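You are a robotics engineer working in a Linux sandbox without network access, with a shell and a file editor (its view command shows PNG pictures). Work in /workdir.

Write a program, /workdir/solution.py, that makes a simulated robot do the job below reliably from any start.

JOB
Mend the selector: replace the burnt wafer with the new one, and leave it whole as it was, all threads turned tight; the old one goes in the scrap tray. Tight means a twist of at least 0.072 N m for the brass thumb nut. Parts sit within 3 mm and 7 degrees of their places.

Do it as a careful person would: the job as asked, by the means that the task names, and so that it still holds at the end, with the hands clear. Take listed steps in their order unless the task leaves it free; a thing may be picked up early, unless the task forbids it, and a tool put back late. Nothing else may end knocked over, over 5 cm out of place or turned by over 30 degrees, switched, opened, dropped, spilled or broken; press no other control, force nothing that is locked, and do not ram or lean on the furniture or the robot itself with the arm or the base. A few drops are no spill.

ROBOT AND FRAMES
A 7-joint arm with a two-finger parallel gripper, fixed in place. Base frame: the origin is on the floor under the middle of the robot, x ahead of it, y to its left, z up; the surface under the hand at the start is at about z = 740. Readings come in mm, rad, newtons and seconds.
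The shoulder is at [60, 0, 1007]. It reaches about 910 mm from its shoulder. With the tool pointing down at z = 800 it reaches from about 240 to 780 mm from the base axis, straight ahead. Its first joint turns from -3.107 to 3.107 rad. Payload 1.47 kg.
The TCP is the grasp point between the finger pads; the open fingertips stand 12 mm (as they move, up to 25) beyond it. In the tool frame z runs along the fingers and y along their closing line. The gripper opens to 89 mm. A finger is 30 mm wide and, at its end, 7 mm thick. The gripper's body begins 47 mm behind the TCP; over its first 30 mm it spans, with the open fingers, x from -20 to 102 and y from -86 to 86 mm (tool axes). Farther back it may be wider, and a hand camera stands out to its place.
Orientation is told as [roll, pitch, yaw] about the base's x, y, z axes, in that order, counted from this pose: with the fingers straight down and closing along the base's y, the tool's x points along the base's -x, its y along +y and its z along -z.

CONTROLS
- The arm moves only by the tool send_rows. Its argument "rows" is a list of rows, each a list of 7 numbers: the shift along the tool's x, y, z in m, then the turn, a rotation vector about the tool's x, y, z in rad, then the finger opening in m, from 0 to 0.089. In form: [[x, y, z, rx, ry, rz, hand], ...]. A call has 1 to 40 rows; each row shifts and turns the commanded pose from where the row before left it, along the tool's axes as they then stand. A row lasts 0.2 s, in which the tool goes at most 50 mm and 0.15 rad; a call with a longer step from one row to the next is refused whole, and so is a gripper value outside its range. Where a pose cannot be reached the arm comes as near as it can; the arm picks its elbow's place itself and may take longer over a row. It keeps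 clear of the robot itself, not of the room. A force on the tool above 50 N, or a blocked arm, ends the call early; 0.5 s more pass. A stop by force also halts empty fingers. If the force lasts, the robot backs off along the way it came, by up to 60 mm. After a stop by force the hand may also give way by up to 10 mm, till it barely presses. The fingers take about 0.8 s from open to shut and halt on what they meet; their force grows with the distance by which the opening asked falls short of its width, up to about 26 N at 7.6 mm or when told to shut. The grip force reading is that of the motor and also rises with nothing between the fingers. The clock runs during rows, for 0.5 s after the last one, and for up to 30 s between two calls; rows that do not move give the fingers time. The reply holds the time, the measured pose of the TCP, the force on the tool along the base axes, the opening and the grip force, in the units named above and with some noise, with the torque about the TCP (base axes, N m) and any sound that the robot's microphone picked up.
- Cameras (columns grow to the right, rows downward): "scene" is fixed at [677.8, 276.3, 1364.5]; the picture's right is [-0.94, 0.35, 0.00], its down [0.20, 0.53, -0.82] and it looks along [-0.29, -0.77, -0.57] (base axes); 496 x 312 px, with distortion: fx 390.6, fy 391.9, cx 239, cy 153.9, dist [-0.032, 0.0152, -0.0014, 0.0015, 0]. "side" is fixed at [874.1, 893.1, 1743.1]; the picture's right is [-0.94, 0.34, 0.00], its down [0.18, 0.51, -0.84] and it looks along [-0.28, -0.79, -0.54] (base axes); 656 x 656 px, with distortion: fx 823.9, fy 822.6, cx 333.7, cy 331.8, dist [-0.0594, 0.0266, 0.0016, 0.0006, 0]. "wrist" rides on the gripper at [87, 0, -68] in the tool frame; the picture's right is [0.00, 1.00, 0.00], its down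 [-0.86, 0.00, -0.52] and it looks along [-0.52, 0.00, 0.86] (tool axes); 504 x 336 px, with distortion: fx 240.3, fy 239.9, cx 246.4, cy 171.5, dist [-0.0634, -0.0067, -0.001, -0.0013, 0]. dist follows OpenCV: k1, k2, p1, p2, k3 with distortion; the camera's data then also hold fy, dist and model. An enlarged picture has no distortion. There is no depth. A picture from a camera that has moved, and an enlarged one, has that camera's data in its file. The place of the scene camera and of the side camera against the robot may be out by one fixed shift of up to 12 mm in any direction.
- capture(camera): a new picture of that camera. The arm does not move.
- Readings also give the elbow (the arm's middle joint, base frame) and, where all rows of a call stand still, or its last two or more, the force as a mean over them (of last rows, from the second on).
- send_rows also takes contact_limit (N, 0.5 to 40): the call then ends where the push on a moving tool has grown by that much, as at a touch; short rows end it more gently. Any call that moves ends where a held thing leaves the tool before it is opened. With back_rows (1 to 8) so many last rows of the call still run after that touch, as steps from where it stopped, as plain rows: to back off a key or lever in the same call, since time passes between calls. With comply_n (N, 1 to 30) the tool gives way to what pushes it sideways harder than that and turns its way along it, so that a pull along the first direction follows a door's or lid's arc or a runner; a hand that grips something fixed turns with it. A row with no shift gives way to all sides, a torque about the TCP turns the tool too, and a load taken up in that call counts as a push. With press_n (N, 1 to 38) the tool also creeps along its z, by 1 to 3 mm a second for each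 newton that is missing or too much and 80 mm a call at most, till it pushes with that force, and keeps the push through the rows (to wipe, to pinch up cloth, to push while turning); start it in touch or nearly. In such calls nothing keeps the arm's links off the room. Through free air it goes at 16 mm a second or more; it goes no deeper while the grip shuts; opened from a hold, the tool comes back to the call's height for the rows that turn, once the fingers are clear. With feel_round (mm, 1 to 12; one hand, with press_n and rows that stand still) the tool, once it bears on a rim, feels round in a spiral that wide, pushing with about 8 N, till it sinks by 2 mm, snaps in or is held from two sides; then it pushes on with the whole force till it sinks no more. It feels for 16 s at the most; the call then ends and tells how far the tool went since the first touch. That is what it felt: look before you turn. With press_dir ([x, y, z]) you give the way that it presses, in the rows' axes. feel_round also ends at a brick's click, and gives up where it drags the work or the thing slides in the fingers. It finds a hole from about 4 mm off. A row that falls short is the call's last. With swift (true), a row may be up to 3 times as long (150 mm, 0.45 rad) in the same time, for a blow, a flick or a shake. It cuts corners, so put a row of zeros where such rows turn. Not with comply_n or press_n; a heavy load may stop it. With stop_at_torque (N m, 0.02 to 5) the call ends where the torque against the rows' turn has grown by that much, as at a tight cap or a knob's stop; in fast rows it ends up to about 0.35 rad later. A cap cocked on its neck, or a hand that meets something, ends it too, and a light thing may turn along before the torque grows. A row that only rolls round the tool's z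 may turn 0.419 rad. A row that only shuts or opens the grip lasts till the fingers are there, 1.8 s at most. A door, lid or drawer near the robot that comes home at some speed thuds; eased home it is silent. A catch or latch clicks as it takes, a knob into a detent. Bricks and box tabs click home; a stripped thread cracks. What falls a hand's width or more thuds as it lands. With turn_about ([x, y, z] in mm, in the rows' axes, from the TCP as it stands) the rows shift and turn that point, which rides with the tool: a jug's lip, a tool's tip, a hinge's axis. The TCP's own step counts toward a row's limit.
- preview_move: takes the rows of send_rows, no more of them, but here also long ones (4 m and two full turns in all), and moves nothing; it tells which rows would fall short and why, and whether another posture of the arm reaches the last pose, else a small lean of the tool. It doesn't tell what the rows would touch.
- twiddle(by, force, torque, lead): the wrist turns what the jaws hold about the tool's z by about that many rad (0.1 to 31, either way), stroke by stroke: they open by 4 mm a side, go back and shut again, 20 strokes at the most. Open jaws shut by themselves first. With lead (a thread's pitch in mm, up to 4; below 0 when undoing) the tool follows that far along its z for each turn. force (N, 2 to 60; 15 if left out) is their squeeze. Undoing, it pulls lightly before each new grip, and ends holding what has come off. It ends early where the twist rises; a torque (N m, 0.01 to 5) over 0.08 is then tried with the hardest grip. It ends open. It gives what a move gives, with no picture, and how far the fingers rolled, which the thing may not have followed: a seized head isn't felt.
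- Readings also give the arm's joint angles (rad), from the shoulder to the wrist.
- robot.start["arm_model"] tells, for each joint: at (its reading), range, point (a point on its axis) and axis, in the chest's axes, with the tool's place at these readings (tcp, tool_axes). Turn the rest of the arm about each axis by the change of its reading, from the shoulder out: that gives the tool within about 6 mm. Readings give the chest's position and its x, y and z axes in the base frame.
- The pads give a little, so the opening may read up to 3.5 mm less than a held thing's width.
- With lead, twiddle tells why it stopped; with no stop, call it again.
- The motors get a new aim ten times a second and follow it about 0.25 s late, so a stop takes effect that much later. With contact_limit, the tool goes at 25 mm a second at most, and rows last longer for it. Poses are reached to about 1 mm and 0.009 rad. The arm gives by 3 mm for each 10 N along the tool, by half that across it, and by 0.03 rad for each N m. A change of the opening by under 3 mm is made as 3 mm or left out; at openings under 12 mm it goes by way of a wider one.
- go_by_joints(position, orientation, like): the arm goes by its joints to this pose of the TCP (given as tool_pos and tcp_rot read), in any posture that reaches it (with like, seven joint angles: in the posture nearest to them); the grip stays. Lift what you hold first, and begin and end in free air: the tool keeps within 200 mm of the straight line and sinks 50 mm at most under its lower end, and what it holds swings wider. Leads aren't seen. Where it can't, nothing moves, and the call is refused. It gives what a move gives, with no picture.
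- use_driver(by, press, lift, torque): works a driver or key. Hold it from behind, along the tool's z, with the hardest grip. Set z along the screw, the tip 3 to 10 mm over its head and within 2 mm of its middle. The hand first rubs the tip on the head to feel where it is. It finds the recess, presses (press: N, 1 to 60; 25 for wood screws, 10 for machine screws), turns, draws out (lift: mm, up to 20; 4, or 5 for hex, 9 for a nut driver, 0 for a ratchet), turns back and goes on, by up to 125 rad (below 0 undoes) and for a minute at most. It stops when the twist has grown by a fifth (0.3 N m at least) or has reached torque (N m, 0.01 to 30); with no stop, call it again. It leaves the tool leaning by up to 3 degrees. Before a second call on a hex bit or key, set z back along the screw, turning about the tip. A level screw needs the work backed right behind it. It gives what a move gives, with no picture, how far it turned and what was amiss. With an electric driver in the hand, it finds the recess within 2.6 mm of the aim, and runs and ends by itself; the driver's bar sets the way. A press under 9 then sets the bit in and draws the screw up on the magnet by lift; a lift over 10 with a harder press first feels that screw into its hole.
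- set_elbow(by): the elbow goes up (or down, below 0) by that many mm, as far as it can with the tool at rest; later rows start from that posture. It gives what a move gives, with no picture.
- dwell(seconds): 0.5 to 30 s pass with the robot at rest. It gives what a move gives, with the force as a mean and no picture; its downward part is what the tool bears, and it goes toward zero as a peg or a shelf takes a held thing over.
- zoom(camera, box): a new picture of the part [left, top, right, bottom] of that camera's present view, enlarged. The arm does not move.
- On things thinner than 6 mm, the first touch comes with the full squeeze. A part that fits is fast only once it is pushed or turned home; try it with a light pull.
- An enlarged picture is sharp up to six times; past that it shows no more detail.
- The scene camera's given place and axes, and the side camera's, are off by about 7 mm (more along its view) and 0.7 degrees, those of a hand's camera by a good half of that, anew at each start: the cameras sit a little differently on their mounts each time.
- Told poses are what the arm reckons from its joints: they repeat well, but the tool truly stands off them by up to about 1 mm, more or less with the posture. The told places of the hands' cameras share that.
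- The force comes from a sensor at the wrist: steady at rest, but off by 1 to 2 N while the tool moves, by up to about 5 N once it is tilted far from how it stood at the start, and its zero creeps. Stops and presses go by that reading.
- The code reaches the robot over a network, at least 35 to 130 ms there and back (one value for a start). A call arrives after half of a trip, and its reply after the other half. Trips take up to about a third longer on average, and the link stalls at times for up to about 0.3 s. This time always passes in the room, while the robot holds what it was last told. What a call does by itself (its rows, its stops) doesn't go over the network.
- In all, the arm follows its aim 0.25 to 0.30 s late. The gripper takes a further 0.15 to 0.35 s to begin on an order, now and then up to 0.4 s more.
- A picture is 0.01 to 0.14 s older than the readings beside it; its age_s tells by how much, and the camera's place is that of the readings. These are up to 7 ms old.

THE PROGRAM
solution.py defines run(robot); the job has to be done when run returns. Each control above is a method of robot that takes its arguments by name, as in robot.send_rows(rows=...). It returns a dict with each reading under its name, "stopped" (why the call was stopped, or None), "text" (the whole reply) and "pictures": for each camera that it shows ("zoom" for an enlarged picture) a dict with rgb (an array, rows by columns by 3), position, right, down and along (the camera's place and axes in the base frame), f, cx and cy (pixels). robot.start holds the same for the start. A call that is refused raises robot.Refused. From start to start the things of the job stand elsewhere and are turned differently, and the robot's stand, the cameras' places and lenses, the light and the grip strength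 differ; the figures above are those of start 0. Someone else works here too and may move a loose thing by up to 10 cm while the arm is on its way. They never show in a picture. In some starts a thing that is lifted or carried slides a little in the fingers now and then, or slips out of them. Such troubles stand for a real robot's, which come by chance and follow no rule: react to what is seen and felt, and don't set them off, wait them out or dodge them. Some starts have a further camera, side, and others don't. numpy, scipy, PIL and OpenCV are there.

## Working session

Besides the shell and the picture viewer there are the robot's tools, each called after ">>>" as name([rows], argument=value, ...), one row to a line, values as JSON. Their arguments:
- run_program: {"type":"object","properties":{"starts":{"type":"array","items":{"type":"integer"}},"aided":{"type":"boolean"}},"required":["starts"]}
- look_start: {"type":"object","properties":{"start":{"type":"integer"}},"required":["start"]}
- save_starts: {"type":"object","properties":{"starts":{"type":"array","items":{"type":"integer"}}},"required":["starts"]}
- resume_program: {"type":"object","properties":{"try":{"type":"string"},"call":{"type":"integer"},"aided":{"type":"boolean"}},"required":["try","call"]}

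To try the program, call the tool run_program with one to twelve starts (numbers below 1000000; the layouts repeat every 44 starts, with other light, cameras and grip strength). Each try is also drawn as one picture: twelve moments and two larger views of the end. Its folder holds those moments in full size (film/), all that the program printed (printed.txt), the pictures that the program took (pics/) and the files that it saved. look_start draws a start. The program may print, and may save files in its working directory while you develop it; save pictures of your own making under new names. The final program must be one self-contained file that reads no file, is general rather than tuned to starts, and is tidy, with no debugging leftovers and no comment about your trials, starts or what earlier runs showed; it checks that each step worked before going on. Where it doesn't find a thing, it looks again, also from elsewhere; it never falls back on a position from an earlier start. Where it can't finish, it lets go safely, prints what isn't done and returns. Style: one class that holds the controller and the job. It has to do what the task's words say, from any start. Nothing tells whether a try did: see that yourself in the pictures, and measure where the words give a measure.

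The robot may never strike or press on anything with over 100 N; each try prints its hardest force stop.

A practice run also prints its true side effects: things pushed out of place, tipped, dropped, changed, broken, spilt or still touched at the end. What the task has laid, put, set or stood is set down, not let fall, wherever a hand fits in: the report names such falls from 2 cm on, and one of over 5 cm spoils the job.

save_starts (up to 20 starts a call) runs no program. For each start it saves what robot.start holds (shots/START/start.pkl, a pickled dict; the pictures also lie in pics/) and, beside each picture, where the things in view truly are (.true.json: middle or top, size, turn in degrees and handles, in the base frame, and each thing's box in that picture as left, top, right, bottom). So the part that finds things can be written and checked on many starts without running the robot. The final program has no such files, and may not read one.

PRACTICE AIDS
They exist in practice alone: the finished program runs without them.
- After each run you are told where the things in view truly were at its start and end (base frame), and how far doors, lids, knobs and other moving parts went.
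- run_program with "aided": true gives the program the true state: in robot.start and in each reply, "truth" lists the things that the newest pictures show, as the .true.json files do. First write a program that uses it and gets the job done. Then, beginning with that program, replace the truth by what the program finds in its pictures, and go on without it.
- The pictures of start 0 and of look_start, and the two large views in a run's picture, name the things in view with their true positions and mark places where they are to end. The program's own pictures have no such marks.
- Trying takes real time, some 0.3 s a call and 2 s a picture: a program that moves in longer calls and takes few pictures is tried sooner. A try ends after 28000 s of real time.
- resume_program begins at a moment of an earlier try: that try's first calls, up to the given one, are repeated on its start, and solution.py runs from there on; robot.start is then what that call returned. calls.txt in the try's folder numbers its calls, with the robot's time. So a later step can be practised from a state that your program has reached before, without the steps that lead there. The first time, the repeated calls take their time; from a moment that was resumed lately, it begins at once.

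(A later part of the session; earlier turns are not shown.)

>>> run_program(starts=[100,101,102,103,104,105,106,107,108,109,110,111], aided=true)

```text
start 100: the program ran to its end; ended at 338 s after 150 calls; force stops 0; side effects: none; picture: runs/022_start100/film.png
truly, at the start (base frame, mm): switch spacer middle [429.0, -455.0, 783.0], turned -135.0 degrees; switch spacer middle [384.0, -500.0, 783.0], turned -135.0 degrees; switch spacer middle [429.0, -455.0, 807.0], turned -135.0 degrees; switch spacer middle [384.0, -500.0, 807.0], turned -135.0 degrees; green wafer middle [406.0, -477.0, 795.0], turned -135.0 degrees; new wafer middle [230.0, -548.0, 765.0], turned -141.0 degrees; scale plate middle [406.0, -477.0, 842.0], turned -135.0 degrees; brass thumb nut middle [429.0, -455.0, 852.0], turned -135.0 degrees; brass thumb nut middle [384.0, -500.0, 852.0], turned -135.0 degrees; selector knob middle [406.0, -477.0, 858.0], turned -135.0 degrees; burnt wafer middle [406.0, -477.0, 819.0], turned -135.0 degrees; scrap top [501.0, -288.0, 744.0], turned -151.0 degrees; scrap tray middle [501.0, -288.0, 752.0], turned -151.0 degrees
truly, at the end (base frame, mm): switch spacer middle [384.0, -500.0, 783.0], turned -135.0 degrees; switch spacer middle [384.0, -500.0, 807.0], turned -135.0 degrees; switch spacer middle [381.0, -286.0, 749.0], turned -135.0 degrees; switch spacer middle [202.0, -392.0, 749.0], turned -135.0 degrees; green wafer middle [406.0, -478.0, 795.0], turned -135.0 degrees; new wafer middle [406.0, -478.0, 819.0], turned -135.0 degrees; scale plate middle [262.0, -332.0, 742.0], turned -135.0 degrees; brass thumb nut middle [354.0, -340.0, 747.0], turned 96.0 degrees; brass thumb nut middle [311.0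, -382.0, 747.0], turned 89.0 degrees; selector knob middle [269.0, -424.0, 750.0], turned -135.0 degrees; burnt wafer middle [502.0, -288.0, 747.0], turned -135.0 degrees; scrap top [501.0, -288.0, 744.0], turned -151.0 degrees; selector base middle [406.0, -477.0, 800.0], turned -135.0 degrees; parking board middle [293.0, -626.0, 751.0], turned -141.0 degrees; scrap tray middle [501.0, -288.0, 752.0], turned -151.0 degrees; selector leaflet middle [591.0, -696.0, 873.0], turned -135.0 degrees
Not done: Unfinished('the left spacer could not be picked up')

start 101: the program ran to its end; ended at 656 s after 293 calls; force stops 0; side effects: none; picture: runs/022_start101/film.png
truly, at the start (base frame, mm): switch spacer middle [571.0, -455.0, 783.0], turned -135.0 degrees; switch spacer middle [571.0, -455.0, 807.0], turned -135.0 degrees; switch spacer middle [571.0, -455.0, 831.0], turned -135.0 degrees; switch spacer middle [525.0, -500.0, 831.0], turned -135.0 degrees; green wafer middle [548.0, -477.0, 795.0], turned -135.0 degrees; new wafer middle [316.0, -554.0, 765.0], turned -126.0 degrees; scale plate middle [548.0, -477.0, 842.0], turned -135.0 degrees; brass thumb nut middle [571.0, -455.0, 852.0], turned -135.0 degrees; brass thumb nut middle [525.0, -500.0, 852.0], turned -135.0 degrees; selector knob middle [548.0, -477.0, 858.0], turned -135.0 degrees; burnt wafer middle [548.0, -477.0, 819.0], turned -135.0 degrees; scrap top [647.0, -272.0, 744.0], turned -153.0 degrees; scrap tray middle [647.0, -272.0, 752.0], turned -153.0 degrees
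truly, at the end (base frame, mm): switch spacer middle [571.0, -455.0, 783.0], turned -135.0 degrees; switch spacer middle [571.0, -455.0, 807.0], turned -135.0 degrees; switch spacer middle [571.0, -455.0, 831.0], turned -135.0 degrees; switch spacer middle [525.0, -500.0, 831.0], turned -135.0 degrees; green wafer middle [548.0, -477.0, 795.0], turned -135.0 degrees; new wafer middle [548.0, -478.0, 819.0], turned -135.0 degrees; scale plate middle [548.0, -477.0, 842.0], turned -135.0 degrees; brass thumb nut middle [571.0, -455.0, 852.0], turned 63.0 degrees; brass thumb nut middle [525.0, -500.0, 852.0], turned 59.0 degrees; selector knob middle [548.0, -477.0, 858.0], turned -135.0 degrees; burnt wafer middle [647.0, -272.0, 747.0], turned -135.0 degrees; scrap top [647.0, -272.0, 744.0], turned -153.0 degrees; selector base middle [548.0, -477.0, 800.0], turned -135.0 degrees; parking board middle [396.0, -613.0, 751.0], turned -126.0 degrees; scrap tray middle [647.0, -272.0, 752.0], turned -153.0 degrees; selector leaflet middle [691.0, -767.0, 873.0], turned -129.0 degrees

start 102: the program ran to its end; ended at 133 s after 56 calls; force stops 0; side effects: none; picture: runs/022_start102/film.png
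truly, at the start (base frame, mm): switch spacer middle [429.0, -525.0, 783.0], turned -135.0 degrees; switch spacer middle [384.0, -571.0, 783.0], turned -135.0 degrees; switch spacer middle [429.0, -525.0, 807.0], turned -135.0 degrees; switch spacer middle [384.0, -571.0, 807.0], turned -135.0 degrees; switch spacer middle [384.0, -571.0, 831.0], turned -135.0 degrees; green wafer middle [406.0, -548.0, 795.0], turned -135.0 degrees; new wafer middle [135.0, -644.0, 765.0], turned -124.0 degrees; scale plate middle [406.0, -548.0, 842.0], turned -135.0 degrees; brass thumb nut middle [429.0, -525.0, 852.0], turned -135.0 degrees; brass thumb nut middle [384.0, -571.0, 852.0], turned -135.0 degrees; selector knob middle [406.0, -548.0, 858.0], turned -135.0 degrees; burnt wafer middle [406.0, -548.0, 819.0], turned -135.0 degrees; scrap top [583.0, -393.0, 744.0], turned -141.0 degrees; selector base middle [406.0, -548.0, 800.0], turned -135.0 degrees
truly, at the end (base frame, mm): switch spacer middle [429.0, -525.0, 783.0], turned -135.0 degrees; switch spacer middle [384.0, -571.0, 783.0], turned -135.0 degrees; switch spacer middle [429.0, -525.0, 807.0], turned -135.0 degrees; switch spacer middle [384.0, -571.0, 807.0], turned -135.0 degrees; switch spacer middle [384.0, -571.0, 831.0], turned -135.0 degrees; green wafer middle [406.0, -548.0, 795.0], turned -135.0 degrees; new wafer middle [135.0, -644.0, 765.0], turned -124.0 degrees; scale plate middle [406.0, -548.0, 842.0], turned -135.0 degrees; brass thumb nut middle [429.0, -525.0, 852.0], turned -135.0 degrees; brass thumb nut middle [384.0, -571.0, 857.0], turned 77.0 degrees; selector knob middle [268.0, -496.0, 750.0], turned -135.0 degrees; burnt wafer middle [406.0, -548.0, 819.0], turned -135.0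 degrees; scrap top [583.0, -393.0, 744.0], turned -141.0 degrees; selector base middle [406.0, -548.0, 800.0], turned -135.0 degrees; scrap tray middle [583.0, -393.0, 752.0], turned -141.0 degrees; parking board middle [218.0, -700.0, 751.0], turned -124.0 degrees
Not done: Unfinished('the right thumb nut did not come off')

start 103: the program ran to its end; ended at 661 s after 287 calls; force stops 0; side effects: none; picture: runs/022_start103/film.png
truly, at the start (base frame, mm): switch spacer middle [429.0, -455.0, 783.0], turned -135.0 degrees; switch spacer middle [429.0, -455.0, 807.0], turned -135.0 degrees; switch spacer middle [429.0, -455.0, 831.0], turned -135.0 degrees; switch spacer middle [384.0, -500.0, 831.0], turned -135.0 degrees; green wafer middle [407.0, -477.0, 795.0], turned -135.0 degrees; new wafer middle [146.0, -535.0, 765.0], turned -134.0 degrees; scale plate middle [407.0, -477.0, 842.0], turned -135.0 degrees; brass thumb nut middle [429.0, -455.0, 852.0], turned -135.0 degrees; brass thumb nut middle [384.0, -500.0, 852.0], turned -135.0 degrees; selector knob middle [407.0, -477.0, 858.0], turned -135.0 degrees; burnt wafer middle [407.0, -477.0, 819.0], turned -135.0 degrees; scrap top [507.0, -295.0, 744.0], turned -132.0 degrees; scrap tray middle [507.0, -295.0, 752.0], turned -132.0 degrees; selector base middle [407.0, -477.0, 800.0], turned -135.0 degrees
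truly, at the end (base frame, mm): switch spacer middle [429.0, -455.0, 783.0], turned -135.0 degrees; switch spacer middle [429.0, -455.0, 807.0], turned -135.0 degrees; switch spacer middle [430.0, -455.0, 831.0], turned -135.0 degrees; switch spacer middle [384.0, -500.0, 831.0], turned -135.0 degrees; green wafer middle [407.0, -477.0, 795.0], turned -135.0 degrees; new wafer middle [406.0, -478.0, 819.0], turned -135.0 degrees; scale plate middle [407.0, -478.0, 842.0], turned -135.0 degrees; brass thumb nut middle [429.0, -455.0, 852.0], turned 62.0 degrees; brass thumb nut middle [384.0, -500.0, 852.0], turned 50.0 degrees; selector knob middle [407.0, -477.0, 858.0], turned -134.0 degrees; burnt wafer middle [507.0, -297.0, 747.0], turned -135.0 degrees; scrap top [507.0, -295.0, 744.0], turned -132.0 degrees; selector base middle [407.0, -477.0, 800.0], turned -135.0 degrees; scrap tray middle [507.0, -295.0, 752.0], turned -132.0 degrees; selector leaflet middle [535.0, -732.0, 873.0], turned -119.0 degrees; parking board middle [218.0, -604.0, 751.0], turned -134.0 degrees

start 104: the program ran to its end; ended at 536 s after 236 calls; force stops 0; side effects: none; picture: runs/022_start104/film.png
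truly, at the start (base frame, mm): switch spacer middle [535.0, -490.0, 783.0], turned -135.0 degrees; switch spacer middle [535.0, -490.0, 807.0], turned -135.0 degrees; switch spacer middle [535.0, -490.0, 831.0], turned -135.0 degrees; green wafer middle [513.0, -513.0, 795.0], turned -135.0 degrees; new wafer middle [264.0, -586.0, 765.0], turned -131.0 degrees; scale plate middle [513.0, -513.0, 842.0], turned -135.0 degrees; brass thumb nut middle [535.0, -490.0, 852.0], turned -135.0 degrees; brass thumb nut middle [490.0, -535.0, 852.0], turned -135.0 degrees; selector knob middle [513.0, -513.0, 858.0], turned -135.0 degrees; burnt wafer middle [513.0, -513.0, 819.0], turned -135.0 degrees; scrap top [687.0, -401.0, 744.0], turned -115.0 degrees
truly, at the end (base frame, mm): switch spacer middle [535.0, -490.0, 783.0], turned -135.0 degrees; switch spacer middle [535.0, -490.0, 807.0], turned -135.0 degrees; switch spacer middle [536.0, -490.0, 831.0], turned -135.0 degrees; green wafer middle [513.0, -513.0, 795.0], turned -135.0 degrees; new wafer middle [513.0, -513.0, 819.0], turned -135.0 degrees; scale plate middle [513.0, -513.0, 842.0], turned -135.0 degrees; brass thumb nut middle [535.0, -490.0, 852.0], turned 60.0 degrees; brass thumb nut middle [416.0, -415.0, 747.0], turned 103.0 degrees; selector knob middle [375.0, -459.0, 750.0], turned -135.0 degrees; burnt wafer middle [686.0, -401.0, 747.0], turned -136.0 degrees; scrap top [687.0, -401.0, 744.0], turned -115.0 degrees; selector base middle [513.0, -513.0, 800.0], turned -135.0 degrees; scrap tray middle [687.0, -401.0, 752.0], turned -115.0 degrees; selector leaflet middle [679.0, -728.0, 873.0], turned -129.0 degrees; parking board middle [340.0, -651.0, 751.0], turned -131.0 degrees
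Not done: Slipped()

start 105: the program ran to its end; ended at 689 s after 289 calls; force stops 0; side effects: none; picture: runs/022_start105/film.png
truly, at the start (base frame, mm): switch spacer middle [535.0, -349.0, 783.0], turned -135.0 degrees; switch spacer middle [535.0, -349.0, 807.0], turned -135.0 degrees; green wafer middle [513.0, -371.0, 795.0], turned -135.0 degrees; new wafer middle [318.0, -503.0, 765.0], turned -129.0 degrees; scale plate middle [513.0, -371.0, 842.0], turned -135.0 degrees; brass thumb nut middle [535.0, -349.0, 852.0], turned -135.0 degrees; brass thumb nut middle [490.0, -394.0, 852.0], turned -135.0 degrees; selector knob middle [513.0, -371.0, 858.0], turned -135.0 degrees; burnt wafer middle [513.0, -371.0, 819.0], turned -135.0 degrees; scrap top [698.0, -264.0, 744.0], turned -170.0 degrees
truly, at the end (base frame, mm): switch spacer middle [535.0, -349.0, 783.0], turned -135.0 degrees; switch spacer middle [535.0, -349.0, 807.0], turned -135.0 degrees; green wafer middle [513.0, -371.0, 795.0], turned -135.0 degrees; new wafer middle [512.0, -372.0, 819.0], turned -135.0 degrees; scale plate middle [513.0, -372.0, 842.0], turned -135.0 degrees; brass thumb nut middle [535.0, -349.0, 852.0], turned 43.0 degrees; brass thumb nut middle [490.0, -394.0, 852.0], turned 62.0 degrees; selector knob middle [513.0, -371.0, 858.0], turned -135.0 degrees; burnt wafer middle [699.0, -264.0, 747.0], turned -135.0 degrees; scrap top [699.0, -264.0, 744.0], turned -170.0 degrees; selector base middle [513.0, -371.0, 800.0], turned -135.0 degrees; scrap tray middle [699.0, -264.0, 752.0], turned -170.0 degrees; parking board middle [396.0, -565.0, 751.0], turned -129.0 degrees; selector leaflet middle [742.0, -604.0, 873.0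], turned -137.0 degrees

start 106: the program ran to its end; ended at 219 s after 84 calls; force stops 0; side effects: none; picture: runs/022_start106/film.png
truly, at the start (base frame, mm): switch spacer middle [464.0, -490.0, 783.0], turned -135.0 degrees; switch spacer middle [464.0, -490.0, 807.0], turned -135.0 degrees; green wafer middle [442.0, -513.0, 795.0], turned -135.0 degrees; new wafer middle [240.0, -610.0, 765.0], turned -139.0 degrees; scale plate middle [442.0, -513.0, 842.0], turned -135.0 degrees; brass thumb nut middle [464.0, -490.0, 852.0], turned -135.0 degrees; brass thumb nut middle [419.0, -535.0, 852.0], turned -135.0 degrees; selector knob middle [442.0, -513.0, 858.0], turned -135.0 degrees; burnt wafer middle [442.0, -513.0, 819.0], turned -135.0 degrees; scrap top [645.0, -469.0, 744.0], turned -150.0 degrees
truly, at the end (base frame, mm): switch spacer middle [463.0, -486.0, 783.0], turned -132.0 degrees; switch spacer middle [462.0, -486.0, 807.0], turned -132.0 degrees; green wafer middle [441.0, -510.0, 795.0], turned -133.0 degrees; new wafer middle [240.0, -610.0, 765.0], turned -139.0 degrees; scale plate middle [441.0, -509.0, 842.0], turned -132.0 degrees; brass thumb nut middle [463.0, -486.0, 857.0], turned 94.0 degrees; brass thumb nut middle [348.0, -416.0, 747.0], turned 88.0 degrees; selector knob middle [305.0, -458.0, 750.0], turned -135.0 degrees; burnt wafer middle [441.0, -510.0, 819.0], turned -132.0 degrees; scrap top [645.0, -469.0, 744.0], turned -150.0 degrees; selector base middle [441.0, -510.0, 800.0], turned -133.0 degrees; scrap tray middle [645.0, -469.0, 752.0], turned -150.0 degrees; parking board middle [305.0, -686.0, 751.0], turned -139.0 degrees; selector leaflet middle [736.0, -664.0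, 873.0], turned -135.0 degrees
Not done: Unfinished('the left thumb nut did not come off')

start 107: the program ran to its end; ended at 646 s after 285 calls; force stops 0; side effects: none; picture: runs/022_start107/film.png
truly, at the start (base frame, mm): switch spacer middle [500.0, -313.0, 783.0], turned -135.0 degrees; switch spacer middle [500.0, -313.0, 807.0], turned -135.0 degrees; green wafer middle [477.0, -336.0, 795.0], turned -135.0 degrees; new wafer middle [259.0, -361.0, 765.0], turned -139.0 degrees; scale plate middle [477.0, -336.0, 842.0], turned -135.0 degrees; brass thumb nut middle [500.0, -313.0, 852.0], turned -135.0 degrees; brass thumb nut middle [455.0, -359.0, 852.0], turned -135.0 degrees; selector knob middle [477.0, -336.0, 858.0], turned -135.0 degrees; burnt wafer middle [477.0, -336.0, 819.0], turned -135.0 degrees; scrap top [592.0, -169.0, 744.0], turned -166.0 degrees; selector base middle [477.0, -336.0, 800.0], turned -135.0 degrees; parking board middle [325.0, -436.0, 751.0], turned -139.0 degrees; scrap tray middle [592.0, -169.0, 752.0], turned -166.0 degrees; selector leaflet middle [739.0, -449.0, 873.0], turned -127.0 degrees
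truly, at the end (base frame, mm): switch spacer middle [500.0, -313.0, 783.0], turned -135.0 degrees; switch spacer middle [500.0, -314.0, 807.0], turned -135.0 degrees; green wafer middle [477.0, -336.0, 795.0], turned -135.0 degrees; new wafer middle [477.0, -336.0, 819.0], turned -135.0 degrees; scale plate middle [477.0, -336.0, 842.0], turned -135.0 degrees; brass thumb nut middle [500.0, -313.0, 852.0], turned 49.0 degrees; brass thumb nut middle [455.0, -359.0, 852.0], turned 57.0 degrees; selector knob middle [477.0, -336.0, 858.0], turned -135.0 degrees; burnt wafer middle [591.0, -169.0, 747.0], turned -135.0 degrees; scrap top [592.0, -169.0, 744.0], turned -166.0 degrees; selector base middle [477.0, -336.0, 800.0], turned -135.0 degrees; scrap tray middle [592.0, -169.0, 752.0], turned -166.0 degrees; parking board middle [325.0, -436.0, 751.0], turned -139.0 degrees; selector leaflet middle [739.0, -449.0, 873.0], turned -127.0 degrees

start 108: the program ran to its end; ended at 669 s after 293 calls; force stops 0; side effects: none; picture: runs/022_start108/film.png
truly, at the start (base frame, mm): switch spacer middle [571.0, -455.0, 783.0], turned -135.0 degrees; switch spacer middle [571.0, -455.0, 807.0], turned -135.0 degrees; switch spacer middle [571.0, -455.0, 831.0], turned -135.0 degrees; green wafer middle [548.0, -477.0, 795.0], turned -135.0 degrees; new wafer middle [346.0, -604.0, 765.0], turned -121.0 degrees; scale plate middle [548.0, -477.0, 842.0], turned -135.0 degrees; brass thumb nut middle [571.0, -455.0, 852.0], turned -135.0 degrees; brass thumb nut middle [525.0, -500.0, 852.0], turned -135.0 degrees; selector knob middle [548.0, -477.0, 858.0], turned -135.0 degrees; burnt wafer middle [548.0, -477.0, 819.0], turned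 -135.0 degrees; scrap top [663.0, -274.0, 744.0], turned -147.0 degrees; selector base middle [548.0, -477.0, 800.0], turned -135.0 degrees; scrap tray middle [663.0, -274.0, 752.0], turned -147.0 degrees
truly, at the end (base frame, mm): switch spacer middle [570.0, -455.0, 783.0], turned -135.0 degrees; switch spacer middle [571.0, -455.0, 807.0], turned -135.0 degrees; switch spacer middle [571.0, -455.0, 831.0], turned -135.0 degrees; green wafer middle [548.0, -477.0, 795.0], turned -135.0 degrees; new wafer middle [547.0, -478.0, 819.0], turned -135.0 degrees; scale plate middle [548.0, -478.0, 842.0], turned -135.0 degrees; brass thumb nut middle [570.0, -455.0, 852.0], turned 59.0 degrees; brass thumb nut middle [525.0, -500.0, 852.0], turned 69.0 degrees; selector knob middle [548.0, -477.0, 858.0], turned -135.0 degrees; burnt wafer middle [661.0, -276.0, 747.0], turned -135.0 degrees; scrap top [664.0, -274.0, 744.0], turned -147.0 degrees; selector base middle [548.0, -477.0, 800.0], turned -135.0 degrees; parking board middle [432.0, -655.0, 751.0], turned -121.0 degrees; scrap tray middle [664.0, -274.0, 752.0], turned -147.0 degrees; selector leaflet middle [738.0, -758.0, 873.0], turned -131.0 degrees

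start 109: the program ran to its end; ended at 405 s after 188 calls; force stops 0; side effects: none; picture: runs/022_start109/film.png
truly, at the start (base frame, mm): switch spacer middle [500.0, -384.0, 783.0], turned -135.0 degrees; switch spacer middle [500.0, -384.0, 807.0], turned -135.0 degrees; green wafer middle [477.0, -407.0, 795.0], turned -135.0 degrees; new wafer middle [228.0, -482.0, 765.0], turned -120.0 degrees; scale plate middle [477.0, -407.0, 842.0], turned -135.0 degrees; brass thumb nut middle [500.0, -384.0, 852.0], turned -135.0 degrees; brass thumb nut middle [455.0, -429.0, 852.0], turned -135.0 degrees; selector knob middle [477.0, -407.0, 858.0], turned -135.0 degrees; burnt wafer middle [477.0, -407.0, 819.0], turned -135.0 degrees; scrap top [549.0, -215.0, 744.0], turned -164.0 degrees; selector base middle [477.0, -407.0, 800.0], turned -135.0 degrees; parking board middle [314.0, -532.0, 751.0], turned -120.0 degrees; scrap tray middle [549.0, -215.0, 752.0], turned -164.0 degrees
truly, at the end (base frame, mm): switch spacer middle [500.0, -384.0, 783.0], turned -135.0 degrees; switch spacer middle [500.0, -384.0, 807.0], turned -135.0 degrees; green wafer middle [477.0, -407.0, 795.0], turned -135.0 degrees; new wafer middle [477.0, -407.0, 819.0], turned -135.0 degrees; scale plate middle [477.0, -407.0, 842.0], turned -135.0 degrees; brass thumb nut middle [411.0, -220.0, 747.0], turned 78.0 degrees; brass thumb nut middle [382.0, -311.0, 747.0], turned 93.0 degrees; selector knob middle [339.0, -354.0, 750.0], turned -135.0 degrees; burnt wafer middle [548.0, -215.0, 747.0], turned -135.0 degrees; scrap top [549.0, -215.0, 744.0], turned -164.0 degrees; selector base middle [477.0, -407.0, 800.0], turned -135.0 degrees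; scrap tray middle [549.0, -215.0, 752.0], turned -164.0 degrees; parking board middle [314.0, -532.0, 751.0], turned -120.0 degrees; selector leaflet middle [655.0, -654.0, 873.0], turned -132.0 degrees
Not done: Unfinished('the left thumb nut could not be picked up')

start 110: the program ran to its end; ended at 656 s after 289 calls; force stops 0; side effects: none; picture: runs/022_start110/film.png
truly, at the start (base frame, mm): switch spacer middle [500.0, -384.0, 783.0], turned -135.0 degrees; switch spacer middle [500.0, -384.0, 807.0], turned -135.0 degrees; switch spacer middle [500.0, -384.0, 831.0], turned -135.0 degrees; green wafer middle [477.0, -407.0, 795.0], turned -135.0 degrees; new wafer middle [282.0, -546.0, 765.0], turned -118.0 degrees; scale plate middle [477.0, -407.0, 842.0], turned -135.0 degrees; brass thumb nut middle [500.0, -384.0, 852.0], turned -135.0 degrees; brass thumb nut middle [455.0, -429.0, 852.0], turned -135.0 degrees; selector knob middle [477.0, -407.0, 858.0], turned -135.0 degrees; burnt wafer middle [477.0, -407.0, 819.0], turned -135.0 degrees; scrap top [644.0, -271.0, 744.0], turned -137.0 degrees; parking board middle [370.0, -594.0, 751.0], turned -118.0 degrees; selector base middle [477.0, -407.0, 800.0], turned -135.0 degrees
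truly, at the end (base frame, mm): switch spacer middle [500.0, -384.0, 783.0], turned -135.0 degrees; switch spacer middle [500.0, -384.0, 807.0], turned -135.0 degrees; switch spacer middle [500.0, -384.0, 831.0], turned -135.0 degrees; green wafer middle [477.0, -407.0, 795.0], turned -135.0 degrees; new wafer middle [477.0, -407.0, 819.0], turned -135.0 degrees; scale plate middle [478.0, -407.0, 842.0], turned -135.0 degrees; brass thumb nut middle [500.0, -384.0, 852.0], turned 57.0 degrees; brass thumb nut middle [455.0, -429.0, 852.0], turned 63.0 degrees; selector knob middle [477.0, -407.0, 858.0], turned -136.0 degrees; burnt wafer middle [644.0, -271.0, 747.0], turned -134.0 degrees; scrap top [644.0, -271.0, 744.0], turned -137.0 degrees; selector base middle [477.0, -407.0, 800.0], turned -135.0 degrees; scrap tray middle [644.0, -271.0, 752.0], turned -137.0 degrees; parking board middle [370.0, -594.0, 751.0], turned -118.0 degrees; selector leaflet middle [765.0, -601.0, 873.0], turned -138.0 degrees

start 111: the program ran to its end; ended at 655 s after 293 calls; force stops 0; side effects: none; picture: runs/022_start111/film.png
truly, at the start (base frame, mm): switch spacer middle [535.0, -490.0, 783.0], turned -135.0 degrees; switch spacer middle [490.0, -535.0, 783.0], turned -135.0 degrees; switch spacer middle [535.0, -490.0, 807.0], turned -135.0 degrees; switch spacer middle [490.0, -535.0, 807.0], turned -135.0 degrees; green wafer middle [513.0, -513.0, 795.0], turned -135.0 degrees; new wafer middle [342.0, -588.0, 765.0], turned -139.0 degrees; scale plate middle [513.0, -513.0, 842.0], turned -135.0 degrees; brass thumb nut middle [535.0, -490.0, 852.0], turned -135.0 degrees; brass thumb nut middle [490.0, -535.0, 852.0], turned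 -135.0 degrees; selector knob middle [513.0, -513.0, 858.0], turned -135.0 degrees; burnt wafer middle [513.0, -513.0, 819.0], turned -135.0 degrees; scrap top [618.0, -354.0, 744.0], turned -112.0 degrees; scrap tray middle [618.0, -354.0, 752.0], turned -112.0 degrees
truly, at the end (base frame, mm): switch spacer middle [490.0, -535.0, 783.0], turned -135.0 degrees; switch spacer middle [490.0, -535.0, 807.0], turned -135.0 degrees; green wafer middle [513.0, -513.0, 795.0], turned -135.0 degrees; new wafer middle [512.0, -513.0, 819.0], turned -135.0 degrees; scale plate middle [513.0, -513.0, 842.0], turned -135.0 degrees; brass thumb nut middle [535.0, -490.0, 852.0], turned 56.0 degrees; brass thumb nut middle [490.0, -535.0, 852.0], turned 59.0 degrees; selector knob middle [513.0, -513.0, 858.0], turned -135.0 degrees; burnt wafer middle [618.0, -355.0, 747.0], turned -135.0 degrees; scrap top [618.0, -354.0, 744.0], turned -112.0 degrees; selector base middle [513.0, -513.0, 800.0], turned -135.0 degrees; scrap tray middle [618.0, -354.0, 752.0], turned -112.0 degrees; parking board middle [407.0, -664.0, 751.0], turned -139.0 degrees; selector leaflet middle [728.0, -768.0, 873.0], turned -135.0 degrees
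```

```bash
cd /workdir; for d in runs/022_*; do echo "$d $(grep -E '^== STEP' $d/log.txt | tail -1 | cut -c4-50) $(grep -E '!!|TOP|TIGHT|REFUSED' $d/log.txt | cut -c1-70 | sed -E 's/([0-9]\.[0-9]{2})[0-9]+/\1/g' | tr '\n' ';') feel:$(grep -c 'went since' $d/log.txt)"; done
```

```text
runs/022_start100 STEP 9 install ['left spacer'] at call 139 cpu  !!  Unfinished('the left spacer could not be picked up'); feel:0
runs/022_start101 STEP 14 install ['knob'] at call 269 cpu 9 TIGHT True -0.71;TIGHT True -0.70;TIGHT2 True;TOP -0.90; feel:0
runs/022_start102 STEP 2 remove ['right thumb nut'] at call 28 cp !!  Unfinished('the right thumb nut did not come off'); feel:0
runs/022_start103 STEP 14 install ['knob'] at call 263 cpu 9 TIGHT True -0.32;TIGHT True -0.12;TIGHT2 True;TOP -0.19; feel:0
runs/022_start104 STEP 13 install ['right thumb nut'] at call 225 TIGHT True -0.26;!!  Slipped(); feel:0
runs/022_start105 STEP 14 install ['knob'] at call 265 cpu 9 TIGHT True -0.77;TIGHT True -0.74;TIGHT2 True;TOP 0.03; feel:0
runs/022_start106 STEP 3 remove ['left thumb nut'] at call 56 cpu !!  Unfinished('the left thumb nut did not come off'); feel:0
runs/022_start107 STEP 14 install ['knob'] at call 263 cpu 8 TIGHT True -0.19;TIGHT True -0.29;TIGHT2 True;TOP -0.30; feel:0
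runs/022_start108 STEP 14 install ['knob'] at call 269 cpu 9 TIGHT True -0.24;TIGHT True -0.12;TIGHT2 True;TOP -0.02; feel:0
runs/022_start109 STEP 12 install ['left thumb nut'] at call 177  !!  Unfinished('the left thumb nut could not be picked up'); feel:0
runs/022_start110 STEP 14 install ['knob'] at call 265 cpu 8 TIGHT True -0.31;TIGHT True -0.21;TIGHT2 True;TOP -0.11; feel:0
runs/022_start111 STEP 14 install ['knob'] at call 269 cpu 9 TIGHT True -0.56;TIGHT True -0.67;TIGHT2 True;TOP -0.76; feel:0
```

```bash
cd /workdir; for s in 102 106; do echo == $s; grep -E 'unscrew|remove|TEXT|TRUTH' runs/022_start$s/log.txt | sed 's/<remove//' | tail -n 13 | cut -c1-150; done; for s in 104 100 109; do echo == $s; sed -n "/$(grep -E '^== STEP' runs/022_start$s/log.txt | tail -1 | cut -c1-11)/,\$p" runs/022_start$s/log.txt | sed 's/<install//' | cut -c1-150; done
```

```text
== 102
40 t87 unscrew (31.30 -0.22 137.02 | -0.1 -0.1 -74.7) F0.2,0.2,0.1  Mz0.000 o26.8/0 j7 2.48 
      TRUTH brass thumb nut [ 31.   0. 115.] yaw 45 tilt 0
41 t92 unscrew (32.01 -0.08 137.52 | 0.0 0.2 -136.7) F0.4,1.3,-8.9 m-7.2 Mz0.030 o18.4/28 j7 -2.37 
42 t96 unscrew (32.01 -0.08 138.02 | -0.2 0.2 -74.7) F0.2,-0.5,0.0  Mz0.010 o26.8/0 j7 2.49 
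43 t101 unscrew (31.80 0.27 138.62 | 0.1 0.1 -136.4) F0.6,3.0,-5.9 m-6.0 Mz0.000 o18.4/28 j7 -2.36 
44 t105 unscrew (32.57 -0.65 138.12 | -0.1 0.0 -74.5) F0.5,-0.5,0.2  Mz0.010 o26.8/0 j7 2.48 
45 t110 unscrew (32.43 0.34 139.82 | -0.0 -0.2 -136.4) F0.7,3.3,-3.6 m-3.5 Mz-0.010 o18.4/28 j7 -2.37 
46 t114 unscrew (32.29 0.34 139.72 | 0.1 0.2 -74.7) F0.3,0.1,0.4  Mz0.010 o26.8/0 j7 2.48 
      TRUTH brass thumb nut [ 32.  -1. 121.] yaw -140 tilt 0
47 t119 unscrew (32.43 -0.22 144.12 | -0.1 0.0 -136.7) F0.1,-0.4,0.0 m-0.1 Mz-0.010 o18.4/28 j7 -2.37 
48 t123 unscrew (32.15 0.06 140.12 | -0.0 0.1 -0.2) F0.4,-0.4,0.3  Mz0.010 o26.8/0 j7 1.27 
51 t127 close_on<take (32.15 -0.36 139.92 | 0.0 0.1 0.2) F0.5,-0.1,0.2 m0.4 Mz0.010 o18.7/28 j7 1.26 
52 t128 move (32.15 -0.50 139.12 | -0.1 0.1 0.2) F0.9,1.5,0.1  Mz0.010 o18.7/28 j7 1.26 row 3: the force on the tool changed by as much as was asked; 
== 106
74 t201 unscrew (-32.11 0.08 139.34 | -0.2 0.1 -63.9) F0.0,-0.7,-0.2  Mz-0.010 o26.9/0 j7 2.49 
      TRUTH brass thumb nut [-32.  -0. 120.] yaw -133 tilt 0
75 t206 unscrew (-31.89 0.01 143.54 | 0.1 0.2 -125.9) F-0.1,-0.4,-0.4 m-0.3 Mz-0.010 o18.8/26 j7 -2.35 
76 t209 unscrew (-32.10 -0.34 139.64 | 0.1 0.1 -0.1) F0.1,-0.4,-0.3  Mz-0.010 o26.9/0 j7 1.45 
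79 t214 close_on<take (-32.17 -0.42 140.04 | 0.1 0.2 0.1) F0.1,-2.2,0.1 m0.1 Mz0.010 o18.8/26 j7 1.45 
80 t215 move (-32.17 -0.42 139.64 | 0.0 0.1 0.2) F0.4,0.1,-0.5  Mz-0.010 o18.8/25 j7 1.45 row 3: the force on the tool changed by as much as was asked
      TRUTH switch spacer [-33.  -4.  43.] yaw 4 tilt 0
      TRUTH switch spacer [-32.  -5.  67.] yaw 4 tilt 0
      TRUTH green wafer [-0. -3. 55.] yaw 3 tilt 0
      TRUTH scale plate [ -1.  -3. 102.] yaw 4 tilt 0
      TRUTH brass thumb nut [-33.  -4. 117.] yaw -130 tilt 0
      TRUTH burnt wafer [-0. -3. 79.] yaw 4 tilt 0
      TRUTH selector base [-0. -3. 60.] yaw 3 tilt 0
== 104
== STEP 13 install ['right thumb nut'] at call 225 cpu 9
226 t524 move<travel<look_closely (0.50 -135.64 89.49 | 0.0 0.0 0.1) F-0.1,0.8,-0.1  Mz0.020 o26.9/0 j7 1.30 
    227 FIT look_closely nut (-0.83 -135.69 0.00 | 0.0 0.0 0.0) q0.57 hand [-1.08 -0.4  89.42] [-0.02 -0.03 -0.2 ]
228 t525 move<travel<reach_for (-0.28 -136.57 47.39 | 0.0 0.0 0.1) F-0.0,0.8,-0.1  Mz0.010 o26.9/0 j7 1.27 
229 t527 move<reach_for<take (-0.71 -136.57 29.79 | 0.1 0.0 0.1) F-0.1,0.8,0.0  Mz0.030 o26.9/0 j7 1.25 
230 t528 close_on<take (-0.71 -136.57 29.89 | 0.1 0.0 0.1) F-0.0,1.0,0.1 m0.1 Mz0.020 o18.9/28 j7 1.25 
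231 t530 move (-0.07 -136.07 41.69 | 0.1 0.0 0.1) F-0.1,0.7,-0.5  Mz0.010 o18.9/28 j7 1.26 
232 t531 move<travel<lower_onto (-0.35 -135.79 142.49 | 0.2 -0.0 0.1) F0.1,1.1,0.0  Mz0.000 o0.0/22 j7 1.33 row 3: the held thing left the tool; the c
!!  Slipped()
233 t534  (-0.28 -135.72 142.49 | 0.1 0.0 0.1) F-0.1,0.9,-0.1 m-0.2 Mz0.000 o0.0/22 j7 1.33 
AFTER
235 t536 move<travel (-9.93 -0.05 210.19 | 0.0 -0.2 0.1) F-0.3,0.8,-0.1  Mz0.010 o88.7/0 j7 1.40 
== END 236 offset [ 1.26  1.3  -2.17] [0.36 0.37 0.64] selector [ 513.13 -511.79  740.  ]
== 100
== STEP 9 install ['left spacer'] at call 139 cpu 8
140 t325 move<travel<look_closely (-83.84 -205.45 90.26 | 0.0 0.1 0.2) F0.1,-0.2,0.7  Mz-0.010 o26.4/0 j7 1.55 
    141 FIT look_closely spacer (-85.12 -204.68 0.00 | 0.0 0.0 0.0) q0.82 hand [-1.08 -0.6  90.25] [-0.01 -0.1  -0.24]
      TRUTH switch spacer [-115. -158.    9.] yaw 0 tilt 0
142 t326 move<travel<reach_for (-84.69 -205.17 51.96 | 0.0 0.1 0.2) F0.1,0.1,0.7  Mz-0.020 o26.4/0 j7 1.54 
      TRUTH switch spacer [-117. -154.    9.] yaw 0 tilt 0
143 t328 move<reach_for<take (-84.83 -204.89 29.76 | 0.1 0.1 0.3) F0.2,-0.1,0.6  Mz-0.010 o26.4/0 j7 1.53 
144 t330 close_on<take (-84.76 -204.82 29.76 | 0.1 0.1 0.3) F0.4,0.1,0.6 m0.6 Mz0.000 o0.0/20 j7 1.53 
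145 t331 close_on<take (-84.83 -204.89 29.76 | 0.1 0.1 0.3) F0.4,0.1,0.6 m0.6 Mz-0.010 o26.0/0 j7 1.53 
146 t332 move<take (-84.48 -204.96 60.06 | 0.1 0.1 0.3) F0.1,-0.1,0.4  Mz-0.020 o26.0/0 j7 1.55 
!!  Unfinished('the left spacer could not be picked up')
147 t335  (-84.48 -204.96 59.86 | 0.1 0.1 0.3) F0.1,-0.1,0.4 m0.4 Mz-0.020 o26.0/0 j7 1.55 
AFTER
149 t338 move<travel (-9.16 -0.50 209.07 | -0.1 -0.1 0.3) F0.4,0.2,0.7  Mz-0.010 o88.8/0 j7 1.41 
== END 150 offset [-2.29 -0.62 -4.77] [-0.09  0.02  0.18] selector [ 406.37 -478.01  740.  ]
== 109
== STEP 12 install ['left thumb nut'] at call 177 cpu 8
178 t392 move<travel<look_closely (-60.01 -135.55 88.42 | -0.2 0.0 0.1) F0.4,0.1,0.1  Mz-0.010 o27.6/0 j7 1.61 
    179 FIT look_closely nut (-60.00 -134.46 0.00 | 0.0 0.0 -0.0) q0.54 hand [-0.01 -1.2  88.38] [ 0.15 -0.04 -0.12]
      TRUTH brass thumb nut [ -85. -178.    7.] yaw -147 tilt 0
180 t394 move<travel<reach_for (-59.37 -134.49 46.32 | -0.1 -0.0 0.1) F0.2,0.2,0.2  Mz-0.010 o27.6/0 j7 1.54 
181 t396 move<reach_for<take (-59.51 -134.35 29.32 | -0.1 -0.0 0.1) F0.3,0.3,0.2  Mz0.000 o27.6/0 j7 1.51 
182 t397 close_on<take (-59.58 -134.42 29.32 | -0.1 -0.0 0.1) F0.1,0.4,0.5 m0.2 Mz0.000 o0.0/23 j7 1.51 
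183 t399 close_on<take (-59.58 -134.42 29.32 | -0.1 -0.0 0.1) F0.5,0.2,0.1 m0.2 Mz0.000 o26.8/0 j7 1.51 
184 t400 move<take (-59.44 -134.56 59.12 | 0.0 0.0 0.1) F0.2,0.4,0.0  Mz-0.010 o26.8/0 j7 1.56 
!!  Unfinished('the left thumb nut could not be picked up')
185 t403  (-59.30 -134.56 59.12 | -0.1 -0.0 0.1) F0.1,0.1,0.0 m0.2 Mz-0.010 o26.8/0 j7 1.56 
AFTER
187 t405 move<travel (-9.62 -0.14 209.52 | -0.1 -0.1 0.0) F0.2,0.2,0.0  Mz-0.010 o88.7/0 j7 1.44 
== END 188 offset [ 1.37  1.49 -4.05] [-0.14 -0.2  -0.57] selector [ 477.35 -405.67  740.  ]
```

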